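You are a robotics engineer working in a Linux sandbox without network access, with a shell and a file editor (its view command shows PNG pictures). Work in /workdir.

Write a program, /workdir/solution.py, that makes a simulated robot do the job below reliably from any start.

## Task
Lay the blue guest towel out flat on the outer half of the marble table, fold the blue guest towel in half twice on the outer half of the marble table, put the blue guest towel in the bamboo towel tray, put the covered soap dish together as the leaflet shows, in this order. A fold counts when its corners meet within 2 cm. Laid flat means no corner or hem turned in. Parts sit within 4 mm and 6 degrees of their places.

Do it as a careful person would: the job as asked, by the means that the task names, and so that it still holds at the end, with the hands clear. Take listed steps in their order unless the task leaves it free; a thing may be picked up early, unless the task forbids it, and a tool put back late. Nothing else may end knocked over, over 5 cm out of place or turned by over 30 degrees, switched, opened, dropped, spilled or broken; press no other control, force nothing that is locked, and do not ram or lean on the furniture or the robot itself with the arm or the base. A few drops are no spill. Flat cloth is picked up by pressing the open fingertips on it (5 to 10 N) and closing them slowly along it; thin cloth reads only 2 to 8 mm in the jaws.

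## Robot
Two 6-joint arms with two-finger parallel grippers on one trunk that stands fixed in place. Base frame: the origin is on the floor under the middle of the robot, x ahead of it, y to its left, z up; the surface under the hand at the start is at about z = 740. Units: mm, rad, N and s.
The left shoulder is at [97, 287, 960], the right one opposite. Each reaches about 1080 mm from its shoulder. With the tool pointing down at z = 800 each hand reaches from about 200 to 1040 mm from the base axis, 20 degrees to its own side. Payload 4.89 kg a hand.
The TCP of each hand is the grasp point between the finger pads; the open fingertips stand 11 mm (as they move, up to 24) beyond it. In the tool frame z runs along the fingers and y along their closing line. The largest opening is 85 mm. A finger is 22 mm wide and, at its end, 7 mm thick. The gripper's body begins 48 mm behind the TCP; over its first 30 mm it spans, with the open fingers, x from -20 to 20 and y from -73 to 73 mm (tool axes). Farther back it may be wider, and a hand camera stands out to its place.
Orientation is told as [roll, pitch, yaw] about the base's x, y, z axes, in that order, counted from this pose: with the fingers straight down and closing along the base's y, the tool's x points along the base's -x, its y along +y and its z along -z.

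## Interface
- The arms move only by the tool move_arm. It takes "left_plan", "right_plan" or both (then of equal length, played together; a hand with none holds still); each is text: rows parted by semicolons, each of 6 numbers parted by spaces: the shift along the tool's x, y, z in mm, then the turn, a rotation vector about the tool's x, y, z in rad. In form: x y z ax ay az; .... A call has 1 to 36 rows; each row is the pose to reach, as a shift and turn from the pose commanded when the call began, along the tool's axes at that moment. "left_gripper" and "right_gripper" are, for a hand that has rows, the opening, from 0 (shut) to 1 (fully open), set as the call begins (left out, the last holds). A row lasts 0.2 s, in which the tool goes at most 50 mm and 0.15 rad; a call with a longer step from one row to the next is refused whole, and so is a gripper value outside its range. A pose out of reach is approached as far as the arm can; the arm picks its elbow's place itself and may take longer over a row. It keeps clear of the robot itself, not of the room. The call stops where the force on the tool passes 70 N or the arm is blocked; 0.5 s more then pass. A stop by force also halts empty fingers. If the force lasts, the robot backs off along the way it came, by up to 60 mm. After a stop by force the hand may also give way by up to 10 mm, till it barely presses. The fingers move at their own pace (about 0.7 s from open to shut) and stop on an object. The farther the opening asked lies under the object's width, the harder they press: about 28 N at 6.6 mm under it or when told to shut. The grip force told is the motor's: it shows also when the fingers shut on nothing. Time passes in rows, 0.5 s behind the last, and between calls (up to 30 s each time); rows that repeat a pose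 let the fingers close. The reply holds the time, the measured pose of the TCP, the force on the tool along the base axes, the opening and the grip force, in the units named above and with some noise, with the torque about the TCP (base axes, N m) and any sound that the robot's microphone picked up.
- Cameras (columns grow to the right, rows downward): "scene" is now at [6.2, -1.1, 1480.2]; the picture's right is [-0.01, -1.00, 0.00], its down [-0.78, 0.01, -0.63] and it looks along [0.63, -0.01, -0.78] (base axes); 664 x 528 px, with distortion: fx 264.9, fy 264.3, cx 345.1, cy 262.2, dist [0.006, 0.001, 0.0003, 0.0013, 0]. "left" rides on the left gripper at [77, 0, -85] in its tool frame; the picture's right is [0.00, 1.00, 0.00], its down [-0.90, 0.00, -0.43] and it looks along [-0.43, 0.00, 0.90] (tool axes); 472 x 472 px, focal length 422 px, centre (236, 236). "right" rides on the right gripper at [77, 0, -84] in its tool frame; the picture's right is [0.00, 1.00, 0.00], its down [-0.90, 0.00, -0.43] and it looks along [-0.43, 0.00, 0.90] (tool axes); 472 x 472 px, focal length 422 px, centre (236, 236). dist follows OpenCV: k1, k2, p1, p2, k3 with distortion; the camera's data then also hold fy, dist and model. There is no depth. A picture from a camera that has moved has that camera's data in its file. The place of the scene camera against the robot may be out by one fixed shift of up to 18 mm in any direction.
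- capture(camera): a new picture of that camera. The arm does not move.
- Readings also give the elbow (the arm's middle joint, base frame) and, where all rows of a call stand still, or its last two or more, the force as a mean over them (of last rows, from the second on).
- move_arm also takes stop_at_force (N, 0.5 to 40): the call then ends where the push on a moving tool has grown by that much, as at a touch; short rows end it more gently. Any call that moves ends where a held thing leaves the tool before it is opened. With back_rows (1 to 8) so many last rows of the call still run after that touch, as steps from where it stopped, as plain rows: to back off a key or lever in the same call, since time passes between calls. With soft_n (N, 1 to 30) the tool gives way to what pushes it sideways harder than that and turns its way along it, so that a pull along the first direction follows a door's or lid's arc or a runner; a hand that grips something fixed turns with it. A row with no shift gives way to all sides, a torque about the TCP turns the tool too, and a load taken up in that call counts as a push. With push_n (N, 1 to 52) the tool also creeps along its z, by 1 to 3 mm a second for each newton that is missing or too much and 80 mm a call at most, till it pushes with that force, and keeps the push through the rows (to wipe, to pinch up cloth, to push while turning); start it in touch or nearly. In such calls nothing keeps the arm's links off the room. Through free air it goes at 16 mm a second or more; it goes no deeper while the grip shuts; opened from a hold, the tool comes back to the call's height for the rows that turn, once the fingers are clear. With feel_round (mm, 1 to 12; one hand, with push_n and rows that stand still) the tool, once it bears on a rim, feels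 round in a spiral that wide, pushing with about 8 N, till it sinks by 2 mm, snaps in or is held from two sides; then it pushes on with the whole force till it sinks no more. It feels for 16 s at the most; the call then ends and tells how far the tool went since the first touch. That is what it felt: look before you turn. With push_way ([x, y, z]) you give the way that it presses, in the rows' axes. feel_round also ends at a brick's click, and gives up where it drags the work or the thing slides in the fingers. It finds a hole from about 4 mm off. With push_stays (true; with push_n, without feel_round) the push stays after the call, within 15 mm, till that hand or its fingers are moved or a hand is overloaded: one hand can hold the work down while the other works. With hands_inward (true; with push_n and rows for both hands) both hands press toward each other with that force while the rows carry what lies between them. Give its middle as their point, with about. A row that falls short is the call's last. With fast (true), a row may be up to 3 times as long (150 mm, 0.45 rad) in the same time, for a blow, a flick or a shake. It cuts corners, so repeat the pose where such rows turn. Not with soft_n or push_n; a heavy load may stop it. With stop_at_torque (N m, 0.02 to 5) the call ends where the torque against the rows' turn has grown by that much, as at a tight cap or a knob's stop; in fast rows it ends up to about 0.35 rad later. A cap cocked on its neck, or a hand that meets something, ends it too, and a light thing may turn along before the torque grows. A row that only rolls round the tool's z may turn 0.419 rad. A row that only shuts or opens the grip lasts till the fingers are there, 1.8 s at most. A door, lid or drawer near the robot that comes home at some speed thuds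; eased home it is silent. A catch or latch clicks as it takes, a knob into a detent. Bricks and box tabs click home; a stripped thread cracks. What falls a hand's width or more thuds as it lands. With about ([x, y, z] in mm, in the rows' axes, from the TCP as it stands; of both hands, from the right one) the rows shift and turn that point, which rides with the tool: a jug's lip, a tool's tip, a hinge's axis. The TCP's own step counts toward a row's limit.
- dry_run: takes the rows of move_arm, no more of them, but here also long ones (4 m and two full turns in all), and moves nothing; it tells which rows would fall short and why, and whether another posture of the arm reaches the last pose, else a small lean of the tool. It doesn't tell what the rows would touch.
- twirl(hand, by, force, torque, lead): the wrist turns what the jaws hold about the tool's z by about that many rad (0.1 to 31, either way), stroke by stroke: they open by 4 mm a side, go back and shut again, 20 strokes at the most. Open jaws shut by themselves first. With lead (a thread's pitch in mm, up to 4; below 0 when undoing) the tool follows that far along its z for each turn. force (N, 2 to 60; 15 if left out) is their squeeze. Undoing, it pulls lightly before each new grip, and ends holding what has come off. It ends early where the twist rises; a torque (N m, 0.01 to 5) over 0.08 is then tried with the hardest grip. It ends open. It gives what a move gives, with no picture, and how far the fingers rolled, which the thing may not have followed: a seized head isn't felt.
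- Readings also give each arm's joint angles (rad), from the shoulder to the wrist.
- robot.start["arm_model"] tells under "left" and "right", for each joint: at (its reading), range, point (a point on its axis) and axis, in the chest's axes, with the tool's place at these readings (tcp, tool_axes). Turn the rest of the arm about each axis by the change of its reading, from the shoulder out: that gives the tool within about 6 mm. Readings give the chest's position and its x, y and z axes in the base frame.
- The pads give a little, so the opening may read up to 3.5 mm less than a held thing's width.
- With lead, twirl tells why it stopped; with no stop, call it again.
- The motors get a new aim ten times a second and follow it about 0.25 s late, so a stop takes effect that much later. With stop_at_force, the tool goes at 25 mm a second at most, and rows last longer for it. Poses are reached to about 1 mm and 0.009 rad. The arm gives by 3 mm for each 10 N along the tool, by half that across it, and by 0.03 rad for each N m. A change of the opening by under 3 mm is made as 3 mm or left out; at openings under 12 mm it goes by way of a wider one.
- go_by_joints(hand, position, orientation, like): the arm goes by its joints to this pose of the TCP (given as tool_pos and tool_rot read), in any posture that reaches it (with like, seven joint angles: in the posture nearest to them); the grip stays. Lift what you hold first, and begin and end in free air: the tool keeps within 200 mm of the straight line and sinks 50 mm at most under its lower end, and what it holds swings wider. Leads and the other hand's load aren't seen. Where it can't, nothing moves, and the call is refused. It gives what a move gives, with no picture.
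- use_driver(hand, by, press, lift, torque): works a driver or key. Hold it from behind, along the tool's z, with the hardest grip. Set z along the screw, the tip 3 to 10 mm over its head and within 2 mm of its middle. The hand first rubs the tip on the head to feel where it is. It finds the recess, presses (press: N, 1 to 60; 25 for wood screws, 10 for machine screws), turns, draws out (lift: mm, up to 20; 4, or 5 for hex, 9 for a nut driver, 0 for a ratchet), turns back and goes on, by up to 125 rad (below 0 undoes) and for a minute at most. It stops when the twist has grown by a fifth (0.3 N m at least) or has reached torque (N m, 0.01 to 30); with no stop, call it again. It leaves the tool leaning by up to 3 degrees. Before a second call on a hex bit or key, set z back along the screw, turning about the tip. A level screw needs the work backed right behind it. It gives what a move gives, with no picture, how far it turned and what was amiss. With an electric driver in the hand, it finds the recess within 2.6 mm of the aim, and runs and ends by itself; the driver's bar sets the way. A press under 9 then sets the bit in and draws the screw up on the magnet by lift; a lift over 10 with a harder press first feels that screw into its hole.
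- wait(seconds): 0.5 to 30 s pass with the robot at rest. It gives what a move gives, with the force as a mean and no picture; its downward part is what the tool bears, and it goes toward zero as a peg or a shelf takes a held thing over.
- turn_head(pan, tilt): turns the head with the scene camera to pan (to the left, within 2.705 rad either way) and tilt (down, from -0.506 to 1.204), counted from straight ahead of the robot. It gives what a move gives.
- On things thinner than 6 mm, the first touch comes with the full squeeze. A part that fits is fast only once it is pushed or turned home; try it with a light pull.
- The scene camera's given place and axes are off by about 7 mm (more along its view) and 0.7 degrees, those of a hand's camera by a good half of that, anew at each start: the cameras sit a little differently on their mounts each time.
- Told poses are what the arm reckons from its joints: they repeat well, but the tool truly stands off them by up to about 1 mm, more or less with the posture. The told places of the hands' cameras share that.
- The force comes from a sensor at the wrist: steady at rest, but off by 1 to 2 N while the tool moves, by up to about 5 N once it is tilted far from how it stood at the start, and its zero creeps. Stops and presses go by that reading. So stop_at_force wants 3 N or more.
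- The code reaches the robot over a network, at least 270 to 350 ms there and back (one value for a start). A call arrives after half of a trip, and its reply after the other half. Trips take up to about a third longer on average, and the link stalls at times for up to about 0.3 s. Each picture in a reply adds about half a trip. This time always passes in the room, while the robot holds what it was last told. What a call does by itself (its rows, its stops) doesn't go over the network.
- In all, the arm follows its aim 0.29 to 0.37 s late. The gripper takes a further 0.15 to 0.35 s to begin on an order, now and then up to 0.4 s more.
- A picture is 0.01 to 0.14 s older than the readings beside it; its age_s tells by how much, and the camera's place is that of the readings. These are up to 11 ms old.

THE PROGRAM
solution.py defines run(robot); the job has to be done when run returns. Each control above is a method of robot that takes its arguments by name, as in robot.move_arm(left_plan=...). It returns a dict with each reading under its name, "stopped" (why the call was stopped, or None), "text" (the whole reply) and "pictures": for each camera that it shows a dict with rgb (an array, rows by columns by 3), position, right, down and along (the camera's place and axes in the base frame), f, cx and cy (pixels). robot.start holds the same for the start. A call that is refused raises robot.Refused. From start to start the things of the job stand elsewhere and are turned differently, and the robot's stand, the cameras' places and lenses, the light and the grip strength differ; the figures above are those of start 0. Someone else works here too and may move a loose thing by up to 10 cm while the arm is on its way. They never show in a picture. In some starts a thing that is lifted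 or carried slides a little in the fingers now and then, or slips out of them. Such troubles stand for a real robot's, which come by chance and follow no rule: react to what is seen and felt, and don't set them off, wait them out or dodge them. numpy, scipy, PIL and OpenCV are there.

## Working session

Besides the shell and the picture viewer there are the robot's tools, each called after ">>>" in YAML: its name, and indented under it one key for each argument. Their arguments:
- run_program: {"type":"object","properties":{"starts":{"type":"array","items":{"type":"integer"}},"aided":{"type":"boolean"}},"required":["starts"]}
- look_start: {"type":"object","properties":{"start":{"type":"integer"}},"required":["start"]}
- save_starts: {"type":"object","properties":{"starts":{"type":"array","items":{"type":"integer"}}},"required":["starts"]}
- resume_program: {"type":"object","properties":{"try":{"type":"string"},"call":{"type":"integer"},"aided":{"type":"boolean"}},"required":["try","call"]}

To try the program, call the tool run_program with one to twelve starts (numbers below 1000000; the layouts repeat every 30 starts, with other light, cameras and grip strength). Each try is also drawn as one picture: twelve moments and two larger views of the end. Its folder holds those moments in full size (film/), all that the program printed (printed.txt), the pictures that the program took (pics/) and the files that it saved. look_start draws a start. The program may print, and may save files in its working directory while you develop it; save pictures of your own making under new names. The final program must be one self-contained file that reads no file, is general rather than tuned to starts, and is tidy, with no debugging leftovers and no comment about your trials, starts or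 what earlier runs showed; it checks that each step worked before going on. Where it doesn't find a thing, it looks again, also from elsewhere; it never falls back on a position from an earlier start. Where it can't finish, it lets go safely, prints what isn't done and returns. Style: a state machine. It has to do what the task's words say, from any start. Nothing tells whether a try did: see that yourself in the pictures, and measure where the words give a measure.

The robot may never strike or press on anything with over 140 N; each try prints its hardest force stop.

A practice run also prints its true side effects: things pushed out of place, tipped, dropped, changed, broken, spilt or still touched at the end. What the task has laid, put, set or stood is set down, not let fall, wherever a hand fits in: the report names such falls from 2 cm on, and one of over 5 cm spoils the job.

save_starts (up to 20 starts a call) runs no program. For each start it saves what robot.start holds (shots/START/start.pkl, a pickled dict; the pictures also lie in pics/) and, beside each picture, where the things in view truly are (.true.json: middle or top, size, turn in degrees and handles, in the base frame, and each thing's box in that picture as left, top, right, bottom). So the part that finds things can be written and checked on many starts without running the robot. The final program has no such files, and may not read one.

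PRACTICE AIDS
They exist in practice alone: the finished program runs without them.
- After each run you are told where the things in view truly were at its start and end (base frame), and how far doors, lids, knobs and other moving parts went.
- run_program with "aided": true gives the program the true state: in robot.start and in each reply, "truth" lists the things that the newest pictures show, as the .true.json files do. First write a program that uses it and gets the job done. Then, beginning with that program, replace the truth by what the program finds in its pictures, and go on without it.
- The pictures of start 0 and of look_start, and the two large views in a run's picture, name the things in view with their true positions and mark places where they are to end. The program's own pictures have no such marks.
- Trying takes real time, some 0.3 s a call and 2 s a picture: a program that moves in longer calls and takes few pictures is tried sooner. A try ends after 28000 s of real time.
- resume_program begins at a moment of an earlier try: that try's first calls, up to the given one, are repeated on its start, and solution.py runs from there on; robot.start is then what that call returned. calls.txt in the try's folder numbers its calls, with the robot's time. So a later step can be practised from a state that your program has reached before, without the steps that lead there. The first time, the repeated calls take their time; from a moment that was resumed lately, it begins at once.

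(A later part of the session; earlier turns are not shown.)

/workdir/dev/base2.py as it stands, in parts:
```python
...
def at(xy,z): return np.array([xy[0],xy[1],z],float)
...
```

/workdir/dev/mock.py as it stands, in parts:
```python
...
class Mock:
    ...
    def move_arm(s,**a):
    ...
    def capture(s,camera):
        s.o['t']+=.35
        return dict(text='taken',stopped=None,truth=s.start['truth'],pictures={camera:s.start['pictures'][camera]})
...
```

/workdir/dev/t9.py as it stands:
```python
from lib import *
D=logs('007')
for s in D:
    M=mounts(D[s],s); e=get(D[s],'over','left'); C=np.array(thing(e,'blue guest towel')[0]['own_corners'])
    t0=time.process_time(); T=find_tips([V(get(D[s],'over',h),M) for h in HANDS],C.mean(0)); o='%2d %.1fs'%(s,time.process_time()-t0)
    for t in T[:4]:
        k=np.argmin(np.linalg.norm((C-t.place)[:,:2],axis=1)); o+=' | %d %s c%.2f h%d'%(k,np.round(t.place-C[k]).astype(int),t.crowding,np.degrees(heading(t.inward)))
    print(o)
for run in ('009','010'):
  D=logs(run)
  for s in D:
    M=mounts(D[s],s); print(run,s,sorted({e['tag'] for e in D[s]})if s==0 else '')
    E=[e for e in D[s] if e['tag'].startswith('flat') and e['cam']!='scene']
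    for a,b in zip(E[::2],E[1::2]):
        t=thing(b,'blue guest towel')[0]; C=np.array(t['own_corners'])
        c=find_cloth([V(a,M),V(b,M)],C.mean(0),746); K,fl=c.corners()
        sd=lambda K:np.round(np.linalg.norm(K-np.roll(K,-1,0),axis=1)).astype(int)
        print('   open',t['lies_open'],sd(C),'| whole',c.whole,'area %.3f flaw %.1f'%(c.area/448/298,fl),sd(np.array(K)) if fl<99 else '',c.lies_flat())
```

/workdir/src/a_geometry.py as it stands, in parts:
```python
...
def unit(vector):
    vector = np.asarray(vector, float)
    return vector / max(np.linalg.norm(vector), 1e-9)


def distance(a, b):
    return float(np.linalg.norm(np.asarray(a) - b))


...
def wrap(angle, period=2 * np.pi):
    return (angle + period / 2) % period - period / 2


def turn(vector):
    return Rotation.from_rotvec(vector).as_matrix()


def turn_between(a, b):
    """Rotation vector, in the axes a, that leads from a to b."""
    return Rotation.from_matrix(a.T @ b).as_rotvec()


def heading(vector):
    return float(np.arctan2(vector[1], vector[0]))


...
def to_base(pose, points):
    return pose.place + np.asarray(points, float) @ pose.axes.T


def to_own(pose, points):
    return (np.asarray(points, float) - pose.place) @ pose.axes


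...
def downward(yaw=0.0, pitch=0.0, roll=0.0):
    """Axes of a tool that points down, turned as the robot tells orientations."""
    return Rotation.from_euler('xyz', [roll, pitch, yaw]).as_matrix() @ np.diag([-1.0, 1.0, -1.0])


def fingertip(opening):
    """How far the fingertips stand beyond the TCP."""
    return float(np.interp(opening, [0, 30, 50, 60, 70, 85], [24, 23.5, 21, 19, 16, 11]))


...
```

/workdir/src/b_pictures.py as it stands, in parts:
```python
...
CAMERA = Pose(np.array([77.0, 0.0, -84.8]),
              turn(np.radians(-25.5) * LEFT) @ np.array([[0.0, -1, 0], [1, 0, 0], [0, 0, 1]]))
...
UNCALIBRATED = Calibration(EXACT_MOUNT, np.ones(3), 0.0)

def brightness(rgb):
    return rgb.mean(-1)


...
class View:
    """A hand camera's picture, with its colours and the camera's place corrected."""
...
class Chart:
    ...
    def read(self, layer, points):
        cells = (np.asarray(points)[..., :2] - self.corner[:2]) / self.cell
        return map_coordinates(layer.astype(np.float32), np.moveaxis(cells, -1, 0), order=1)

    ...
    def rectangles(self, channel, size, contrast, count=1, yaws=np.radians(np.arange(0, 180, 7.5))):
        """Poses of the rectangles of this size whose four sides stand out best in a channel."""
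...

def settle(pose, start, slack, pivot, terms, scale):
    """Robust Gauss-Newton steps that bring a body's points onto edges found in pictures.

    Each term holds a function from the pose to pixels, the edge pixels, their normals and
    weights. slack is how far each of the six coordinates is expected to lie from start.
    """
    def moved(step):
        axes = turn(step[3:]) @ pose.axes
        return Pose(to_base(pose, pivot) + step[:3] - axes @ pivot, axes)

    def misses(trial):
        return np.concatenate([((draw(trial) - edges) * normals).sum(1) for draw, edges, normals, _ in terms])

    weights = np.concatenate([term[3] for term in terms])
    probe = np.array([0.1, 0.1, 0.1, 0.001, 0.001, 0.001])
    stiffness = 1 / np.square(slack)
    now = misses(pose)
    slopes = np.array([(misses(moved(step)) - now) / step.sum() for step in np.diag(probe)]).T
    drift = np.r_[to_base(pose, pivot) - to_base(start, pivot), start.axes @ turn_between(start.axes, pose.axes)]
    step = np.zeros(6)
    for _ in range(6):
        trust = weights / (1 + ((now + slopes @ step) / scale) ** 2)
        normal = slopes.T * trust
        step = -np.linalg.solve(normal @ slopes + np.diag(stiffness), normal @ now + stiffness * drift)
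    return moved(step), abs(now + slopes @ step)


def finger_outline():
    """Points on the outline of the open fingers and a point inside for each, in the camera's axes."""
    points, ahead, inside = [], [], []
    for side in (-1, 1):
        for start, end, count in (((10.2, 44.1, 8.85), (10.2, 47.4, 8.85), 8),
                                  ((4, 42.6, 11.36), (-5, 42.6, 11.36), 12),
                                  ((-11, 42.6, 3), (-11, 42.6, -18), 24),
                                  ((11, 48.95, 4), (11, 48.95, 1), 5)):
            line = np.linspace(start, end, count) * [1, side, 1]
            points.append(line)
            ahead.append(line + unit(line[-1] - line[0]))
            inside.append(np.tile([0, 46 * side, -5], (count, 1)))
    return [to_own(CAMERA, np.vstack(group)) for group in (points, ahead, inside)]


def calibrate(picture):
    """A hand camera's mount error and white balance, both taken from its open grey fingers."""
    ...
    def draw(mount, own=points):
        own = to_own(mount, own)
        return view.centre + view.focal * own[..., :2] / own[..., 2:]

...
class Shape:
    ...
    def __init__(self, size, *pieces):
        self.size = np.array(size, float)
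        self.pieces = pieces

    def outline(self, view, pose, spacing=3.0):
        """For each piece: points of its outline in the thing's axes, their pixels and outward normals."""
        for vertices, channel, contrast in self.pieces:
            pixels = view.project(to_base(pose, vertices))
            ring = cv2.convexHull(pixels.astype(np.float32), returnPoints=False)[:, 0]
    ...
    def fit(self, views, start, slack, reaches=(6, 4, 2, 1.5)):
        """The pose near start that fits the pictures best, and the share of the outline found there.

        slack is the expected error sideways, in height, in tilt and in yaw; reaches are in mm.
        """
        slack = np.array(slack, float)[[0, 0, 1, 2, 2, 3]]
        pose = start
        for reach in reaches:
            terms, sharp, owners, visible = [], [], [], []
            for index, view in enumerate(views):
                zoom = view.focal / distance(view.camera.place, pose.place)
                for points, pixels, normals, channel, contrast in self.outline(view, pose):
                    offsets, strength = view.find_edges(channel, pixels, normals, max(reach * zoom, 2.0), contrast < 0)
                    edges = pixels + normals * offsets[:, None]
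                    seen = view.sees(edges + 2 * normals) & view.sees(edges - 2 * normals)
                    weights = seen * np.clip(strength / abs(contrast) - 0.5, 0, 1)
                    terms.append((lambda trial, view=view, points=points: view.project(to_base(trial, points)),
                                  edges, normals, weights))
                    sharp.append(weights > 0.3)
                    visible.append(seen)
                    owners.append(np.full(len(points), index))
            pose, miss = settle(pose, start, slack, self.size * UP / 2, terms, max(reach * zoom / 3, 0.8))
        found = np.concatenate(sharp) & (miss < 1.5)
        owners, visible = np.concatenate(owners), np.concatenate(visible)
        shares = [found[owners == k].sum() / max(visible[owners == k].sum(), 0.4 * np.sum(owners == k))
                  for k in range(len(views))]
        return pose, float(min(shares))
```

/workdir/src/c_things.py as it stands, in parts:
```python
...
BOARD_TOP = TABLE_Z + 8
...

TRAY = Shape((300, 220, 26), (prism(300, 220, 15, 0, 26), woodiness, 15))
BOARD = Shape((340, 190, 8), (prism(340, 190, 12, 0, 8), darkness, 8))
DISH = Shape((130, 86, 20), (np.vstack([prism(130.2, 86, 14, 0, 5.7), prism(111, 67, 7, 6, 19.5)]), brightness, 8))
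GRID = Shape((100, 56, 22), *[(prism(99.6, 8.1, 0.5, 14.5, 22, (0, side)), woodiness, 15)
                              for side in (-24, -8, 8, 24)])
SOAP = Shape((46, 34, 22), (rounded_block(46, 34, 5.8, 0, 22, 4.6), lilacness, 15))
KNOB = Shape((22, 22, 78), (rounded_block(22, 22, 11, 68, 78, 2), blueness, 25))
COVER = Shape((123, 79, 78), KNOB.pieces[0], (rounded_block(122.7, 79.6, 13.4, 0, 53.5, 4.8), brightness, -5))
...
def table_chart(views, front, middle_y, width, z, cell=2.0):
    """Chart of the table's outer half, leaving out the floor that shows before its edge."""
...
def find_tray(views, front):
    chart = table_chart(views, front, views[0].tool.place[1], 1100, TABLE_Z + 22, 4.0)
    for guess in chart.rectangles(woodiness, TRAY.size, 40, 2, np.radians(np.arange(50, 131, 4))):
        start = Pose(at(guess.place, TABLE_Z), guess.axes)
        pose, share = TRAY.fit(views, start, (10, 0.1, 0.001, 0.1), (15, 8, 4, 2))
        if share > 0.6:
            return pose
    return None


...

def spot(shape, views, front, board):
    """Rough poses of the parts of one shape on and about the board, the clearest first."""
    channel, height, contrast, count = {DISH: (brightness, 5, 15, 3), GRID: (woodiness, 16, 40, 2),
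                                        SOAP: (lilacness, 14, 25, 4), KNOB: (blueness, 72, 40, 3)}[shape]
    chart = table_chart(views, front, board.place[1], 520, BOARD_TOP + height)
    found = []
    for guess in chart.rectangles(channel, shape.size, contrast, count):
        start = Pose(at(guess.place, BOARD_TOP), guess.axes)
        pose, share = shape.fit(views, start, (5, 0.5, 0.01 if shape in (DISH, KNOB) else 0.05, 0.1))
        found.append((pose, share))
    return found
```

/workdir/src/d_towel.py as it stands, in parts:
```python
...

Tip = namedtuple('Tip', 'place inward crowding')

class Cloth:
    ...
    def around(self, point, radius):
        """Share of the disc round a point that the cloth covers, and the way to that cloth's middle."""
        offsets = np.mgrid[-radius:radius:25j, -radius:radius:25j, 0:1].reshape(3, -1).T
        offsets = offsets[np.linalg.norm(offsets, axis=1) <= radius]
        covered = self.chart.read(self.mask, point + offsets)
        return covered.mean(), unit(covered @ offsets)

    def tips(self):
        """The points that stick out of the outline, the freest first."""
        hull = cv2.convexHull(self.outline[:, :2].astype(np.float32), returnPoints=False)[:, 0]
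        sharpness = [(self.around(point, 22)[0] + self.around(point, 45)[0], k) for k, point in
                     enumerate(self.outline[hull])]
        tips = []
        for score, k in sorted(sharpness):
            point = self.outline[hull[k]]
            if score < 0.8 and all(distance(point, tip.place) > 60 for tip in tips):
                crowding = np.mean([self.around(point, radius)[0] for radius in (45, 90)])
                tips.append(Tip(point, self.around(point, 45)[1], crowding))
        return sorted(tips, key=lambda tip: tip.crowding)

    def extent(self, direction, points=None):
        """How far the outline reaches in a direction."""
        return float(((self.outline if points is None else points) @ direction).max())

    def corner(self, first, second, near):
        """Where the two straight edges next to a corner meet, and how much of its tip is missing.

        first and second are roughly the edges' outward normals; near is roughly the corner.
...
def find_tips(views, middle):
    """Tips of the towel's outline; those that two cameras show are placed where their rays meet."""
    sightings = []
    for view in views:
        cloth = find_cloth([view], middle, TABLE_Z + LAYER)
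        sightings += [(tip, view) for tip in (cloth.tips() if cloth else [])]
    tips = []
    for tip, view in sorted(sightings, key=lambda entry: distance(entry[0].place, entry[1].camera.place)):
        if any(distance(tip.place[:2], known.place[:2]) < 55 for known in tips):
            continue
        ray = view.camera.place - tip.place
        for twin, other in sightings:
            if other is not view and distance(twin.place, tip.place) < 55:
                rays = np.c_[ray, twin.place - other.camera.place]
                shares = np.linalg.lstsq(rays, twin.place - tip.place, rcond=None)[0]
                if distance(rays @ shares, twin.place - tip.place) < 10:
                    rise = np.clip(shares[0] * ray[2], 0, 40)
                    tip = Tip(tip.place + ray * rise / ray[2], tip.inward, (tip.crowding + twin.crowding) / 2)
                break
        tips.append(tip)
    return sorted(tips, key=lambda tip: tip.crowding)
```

```bash
cd /workdir; python3 - <<'E'
p='src/b_pictures.py'; s=open(p).read()
a=s.index('def settle('); b=s.index('def finger_outline')
s=s[:a]+'''def settle(pose, start, slack, pivot, terms, scale):
    """Robust least squares step that brings a body's points onto edges found in pictures.

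    Each term holds a function from the pose to pixels, the edge pixels, their normals and
    weights. slack is how far the pose is expected to lie from start, along and about its own axes.
    """
    def moved(step):
        axes = pose.axes @ turn(step[3:])
        return Pose(to_base(pose, pivot + step[:3]) - axes @ pivot, axes)

    def misses(trial):
        return np.concatenate([((draw(trial) - edges) * normals).sum(1) for draw, edges, normals, _ in terms])

    weights = np.concatenate([term[3] for term in terms])
    stiffness = 1 / np.square(slack)
    now = misses(pose)
    slopes = np.array([(misses(moved(step)) - now) / step.sum() for step in np.diag([0.1] * 3 + [0.001] * 3)]).T
    drift = np.r_[to_own(start, to_base(pose, pivot)) - pivot, turn_between(start.axes, pose.axes)]
    step = np.zeros(6)
    for _ in range(6):
        trusted = slopes.T * weights / (1 + ((now + slopes @ step) / scale) ** 2)
        step = -np.linalg.solve(trusted @ slopes + np.diag(stiffness), trusted @ now + stiffness * drift)
    return moved(step), abs(now + slopes @ step)


'''+s[b:]
s=s.replace('''        slack is the expected error sideways, in height, in tilt and in yaw; reaches are in mm.
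        """
        slack = np.array(slack, float)[[0, 0, 1, 2, 2, 3]]
''','''        The outline is sought within each of the reaches (mm) in turn.
        """
''')
s=s.replace('''        self.pieces = pieces
''','''        self.pieces = pieces
        self.vertices = np.vstack([piece[0] for piece in pieces])

    def middle(self, pose):
        return to_base(pose, self.size * UP / 2)
''')
s=s.replace('''def brightness(rgb):''','''def viewpoint(target, away, axes):
    """Pose of a tool with these axes whose camera has the target in the part of the picture clear of the fingers."""
    sight = axes @ CAMERA.axes @ unit([0, -0.17, 1])
    return Pose(target - away * sight - axes @ CAMERA.place, axes)


def brightness(rgb):''')
open(p,'w').write(s)
p='src/c_things.py'; s=open(p).read()
s=s.replace('(10, 0.1, 0.001, 0.1)','STANDING')
s=s.replace('''TRAY = Shape''','''STANDING = (10, 10, 0.1, 0.001, 0.001, 0.1)
LYING = (10, 10, 5, 0.15, 0.15, 0.2)

TRAY = Shape''')
a=s.index('def spot(')
s=s[:a]+'''def fit_any_yaw(shape, views, start):
    trials = [Pose(start.place, turn(yaw * UP) @ start.axes) for yaw in np.radians(np.arange(0, 180, 10))]
    return max((shape.fit(views, trial, LYING, (7, 4, 2)) for trial in trials), key=lambda fit: fit[1])


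def spot(shape, views, front, board):
    """Rough poses of the things of one shape on and about the board, the clearest first."""
    mark, channel, height, contrast = {DISH: (DISH, brightness, 5, 15), GRID: (GRID, woodiness, 16, 40),
                                       SOAP: (SOAP, lilacness, 14, 25), COVER: (KNOB, blueness, 72, 40)}[shape]
    chart = table_chart(views, front, board.place[1], 560, BOARD_TOP + height)
    found = []
    for guess in chart.rectangles(channel, mark.size, contrast, 4):
        start = Pose(at(guess.place, BOARD_TOP), guess.axes)
        pose, share = mark.fit(views, start, (10, 10, 2, 0.03, 0.03, 0.2))
        if share > 0.5:
            found.append(fit_any_yaw(shape, views, pose) if shape is COVER else (pose, share))
    return [pose for pose, share in sorted(found, key=lambda fit: -fit[1]) if share > 0.4]
'''
open(p,'w').write(s)
p='src/d_towel.py'; s=open(p).read()
s=s.replace("Tip = namedtuple('Tip', 'place inward crowding')","Tip = namedtuple('Tip', 'place inward clutter')")
s=s.replace('''                crowding = np.mean([self.around(point, radius)[0] for radius in (45, 90)])
                tips.append(Tip(point, self.around(point, 45)[1], crowding))
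        return sorted(tips, key=lambda tip: tip.crowding)
''','''                crowding = np.mean([self.around(point, radius)[0] for radius in (45, 90)])
                tips.append(Tip(point, self.around(point, 45)[1], crowding + self.wrinkles(point)))
        return tips

    def wrinkles(self, point):
        """How uneven the cloth's shading is near a point."""
        inner = cv2.erode(self.mask.astype(np.uint8), np.ones((7, 7))) > 0
        inner &= np.linalg.norm(self.chart.points - point, axis=-1) < 65
        slope = np.hypot(*np.gradient(np.log(brightness(self.chart.rgb) + 10), self.chart.cell))
        return float(min(4 * slope[inner].mean(), 0.12)) if inner.any() else 0.12
''').replace('"""The points that stick out of the outline, the freest first."""','"""The points that stick out of the outline; a free, smooth corner has little clutter."""')
s=s.replace("(tip.crowding + twin.crowding) / 2","(tip.clutter + twin.clutter) / 2").replace("key=lambda tip: tip.crowding","key=lambda tip: tip.clutter")
open(p,'w').write(s)
E
sed -i 's/t.crowding/t.clutter/' dev/t9.py; cd dev; python3 t9.py | head -12
cd ..; cat > src/e_arms.py <<'E'


# ---------------------------------------------------------------- the arms

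OPEN = 85.0
SIDE = {'left': 1, 'right': -1}
PAN_AXIS = {'left': np.array([60.0, 420.0, 960.0]), 'right': np.array([60.0, -420.0, 960.0])}

Leg = namedtuple('Leg', 'poses step', defaults=[45.0])


class Interrupted(Exception):
    """A motion ended before its goal."""


def shifted(pose, shift):
    return Pose(pose.place + shift, pose.axes)


def lean(axes, way, angle):
    """The tool's axes with the wrist leaned toward a level direction."""
    return turn(angle * np.cross(UP, way)) @ axes


def reaching(hand, tips, axes, opening=0.0):
    """Pose with the fingertips at a point and the wrist leaned toward the shoulder as far as the reach demands."""
    out = tips - PAN_AXIS[hand]
    radius = np.sqrt(max(out[:2] @ out[:2] - 134.0 ** 2, 1.0))
    length = 242 + fingertip(opening)
    angles = np.arange(0, 1.15, 0.01)
    sines, cosines = np.sin(angles), np.cos(angles)
    near = np.hypot(radius - length * sines - 100 * cosines, out[2] + length * cosines - 100 * sines) < 790
    axes = lean(axes, -unit(at(out, 0)), angles[near.argmax()] if near.any() else angles[-1])
    return Pose(tips - axes[:, 2] * fingertip(opening), axes)


def closing_along(way, near):
    """Axes of a downward tool that closes along a level direction, with its yaw near the given one."""
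    return downward(near + wrap(heading(way) - np.pi / 2 - near, np.pi))


class Arms:
    """Moves the hands by poses in the base frame and takes their cameras' pictures."""

    def __init__(self, robot):
        self.robot = robot
        self.readings = dict(robot.start)
        self.aim = {hand: self.tool(hand) for hand in HANDS}
        self.calibration = {hand: UNCALIBRATED for hand in HANDS}

    def tool(self, hand):
        roll, pitch, yaw = self.readings[hand + '_tool_rot']
        return Pose(np.array(self.readings[hand + '_tool_pos'], float), downward(yaw, pitch, roll))

    def opening(self, hand):
        return self.readings[hand + '_width']

    def fingertips(self, hand):
        return to_base(self.tool(hand), UP * fingertip(self.opening(hand)))

    def support(self, hand):
        """The force with which the hand bears on what is under it."""
        return self.readings[hand + '_ft_force'][2]

    def look(self, hand):
        """A picture from the hand at rest. It also tells the tool's pose better than the readings do."""
        picture = self.robot.capture(camera=hand)['pictures'][hand]
        if self.opening(hand) > OPEN - 1 and self.calibration[hand].share < 0.95:
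            self.calibration[hand] = max(self.calibration[hand], calibrate(picture), key=lambda found: found.share)
        view = View(picture, self.calibration[hand], self.opening(hand))
        self.aim[hand] = view.tool
        return view

    def look_from(self, poses):
        """Pictures from the given poses, with the fingers open."""
        self.move(Leg(poses), grip={hand: OPEN for hand in poses}, hold=1)
        for _ in range(2):
            if min(self.opening(hand) for hand in poses) < OPEN - 1:
                self.stay(poses, 2)
        return [self.look(hand) for hand in poses]

    def play(self, paths, grip=None, **options):
        """One call of the robot. Returns why it ended early, if it did."""
        for hand, path in paths.items():
            aim = self.aim[hand]
            rows = [np.r_[to_own(aim, pose.place), turn_between(aim.axes, pose.axes)] for pose in path]
            options[hand + '_plan'] = '; '.join(' '.join('%.4f' % value for value in row) for row in rows)
        for hand, opening in (grip or {}).items():
            options[hand + '_gripper'] = opening / OPEN
        reply = self.robot.move_arm(**options)
        self.readings.update(reply)
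        stop, pushing = reply['stopped'], 'push_n' in options
        for hand, path in paths.items():
            tool = self.tool(hand)
            if distance(tool.place, path[-1].place) > 10 or distance(turn_between(tool.axes, path[-1].axes), 0) > 0.1:
                stop = stop or (None if pushing else 'the %s hand fell short' % hand)
        for hand, path in paths.items():
            self.aim[hand] = self.tool(hand) if stop or pushing else path[-1]
        return stop

    def stay(self, hands, rows=1, opening=None, **options):
        grip = None if opening is None else {hand: opening for hand in hands}
        return self.play({hand: [self.aim[hand]] * rows for hand in hands}, grip, **options)

    def rows(self, legs):
        """The legs cut into rows short enough for the robot."""
        now = {hand: self.aim[hand] for leg in legs for hand in leg.poses}
        paths = {hand: [] for hand in now}
        for leg in legs:
            goal = {**now, **leg.poses}
            shifts = {hand: goal[hand].place - now[hand].place for hand in now}
            turns = {hand: turn_between(now[hand].axes, goal[hand].axes) for hand in now}
            count = 1 + int(max(max(distance(shifts[hand], 0) / leg.step, distance(turns[hand], 0) / 0.14)
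                                for hand in now) - 1e-3)
            for hand, (place, axes) in now.items():
                paths[hand] += [Pose(place + share * shifts[hand], axes @ turn(share * turns[hand]))
                                for share in np.arange(1, count + 1) / count]
            now = goal
        return paths

    def move(self, *legs, grip=None, hold=0):
        paths = {hand: path + path[-1:] * hold for hand, path in self.rows(legs).items()}
        for first in range(0, max(map(len, paths.values())), 36):
            stop = self.play({hand: path[first:first + 36] for hand, path in paths.items()}, grip)
            if stop:
                raise Interrupted(stop)

    def feel(self, leg, force):
        """Move till the force grows by so much. Returns whether it did."""
        return bool(self.play({hand: path[:36] for hand, path in self.rows([leg]).items()}, stop_at_force=force))

    def rise(self, hands, z):
        """Lift the hands that are lower than z straight up to it."""
        poses = {hand: shifted(self.aim[hand], UP * (z - self.aim[hand].place[2]))
                 for hand in hands if self.aim[hand].place[2] < z - 1}
        if poses:
            self.move(Leg(poses))

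    def pinch(self, poses, opening):
        """Press the open fingertips on cloth and shut them along it. Returns whether all hands hold some."""
        above = {hand: shifted(pose, 60 * UP) for hand, pose in poses.items()}
        self.move(Leg(above), Leg(poses, 30), grip={hand: opening for hand in poses})
        for _ in range(4):
            self.stay(poses, 3, push_n=7)
            if min(self.support(hand) for hand in poses) > 3:
                break
        self.stay(poses, 2, opening=0, push_n=7)
        if min(self.opening(hand) for hand in poses) > 1.2:
            return True
        self.release(poses, opening)
        return False

    def release(self, hands, opening, back=45.0):
        """Open the fingers and draw them back along their length."""
        self.stay(hands, opening=opening)
        self.move(Leg({hand: shifted(self.aim[hand], -back * self.aim[hand].axes[:, 2]) for hand in hands}, 15))


def dragging(ends, axes, way, length, run, floor, last, step):
    """Legs that lay hanging cloth down: its hem is drawn along the floor for run, then the rest is paid out.

    ends and axes give each hand's last fingertip place and orientation, last its height over the floor.
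    """
    stations = ((-run, length + 40, 45), (-run, length + 12, 30), (15 - run, length - 15, 15),
                (0.2 * length, length - 30, step), (0.55 * length, 0.68 * length, step),
                (0.85 * length, 0.33 * length, step), (length - 8, last + 16, step), (length, last, 10))
    return [Leg({hand: reaching(hand, at(end + way * (along - length), floor + max(height, last)), axes[hand])
                 for hand, end in ends.items()}, pace) for along, height, pace in stations]
E
```

```text
 1 0.1s | 3 [-3 -3  2] c0.29 h-110 | 2 [  4  -4 -12] c0.31 h53 | 0 [-2  2  2] c0.43 h88 | 0 [ 26 108  13] c0.47 h-153
 3 0.1s | 3 [-1 -2 -2] c0.28 h-115 | 2 [  1  -2 -12] c0.29 h45 | 0 [-3  2  4] c0.39 h95 | 0 [20 83 35] c0.39 h-169
 4 0.1s | 3 [-4 -1  3] c0.29 h-104 | 0 [23 34 19] c0.34 h169 | 2 [  0   6 -32] c0.39 h63
 8 0.1s | 3 [-2 -6  0] c0.28 h-108 | 2 [ 2 -2  1] c0.29 h23 | 3 [ 34 -63   0] c0.37 h-125 | 0 [22 95 15] c0.40 h-147
10 0.1s | 2 [  1   4 -10] c0.23 h71 | 3 [  3   0 -22] c0.24 h-77 | 0 [0 2 4] c0.40 h104 | 1 [-48  88   4] c0.45 h-44
11 0.1s | 3 [ 0 -2  1] c0.29 h-98 | 2 [  4   3 -22] c0.32 h53 | 0 [1 4 0] c0.41 h104 | 0 [ -1 109  21] c0.43 h-142
13 0.1s | 2 [-1 -1 -6] c0.28 h64 | 3 [ 1 -2  0] c0.29 h-103 | 0 [-11  -4  24] c0.36 h98 | 0 [27 74  4] c0.47 h-154
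19 0.1s | 2 [ 5  1 -3] c0.29 h19 | 3 [ 0 -2  0] c0.30 h-114 | 0 [23 76 41] c0.40 h-167 | 0 [4 2 4] c0.41 h95
21 0.1s | 3 [ 4 -1 -4] c0.22 h-75 | 2 [2 0 0] c0.26 h73 | 0 [ 1 -1  4] c0.40 h99 | 0 [ 14 104   9] c0.47 h-156
24 0.1s | 3 [-1 -4  0] c0.29 h-93 | 2 [  0   3 -30] c0.34 h70 | 0 [-2 -1  4] c0.43 h105
25 0.1s | 3 [-1 -2  0] c0.30 h-97 | 2 [-2 -1 -5] c0.31 h53 | 0 [-1  3  4] c0.42 h97 | 1 [-40 -44   4] c0.44 h59
26 0.1s | 2 [ 6 -1  0] c0.28 h47 | 3 [ 3 -3  0] c0.30 h-97 | 0 [4 0 4] c0.42 h97 | 1 [-33 -51   4] c0.47 h69
```

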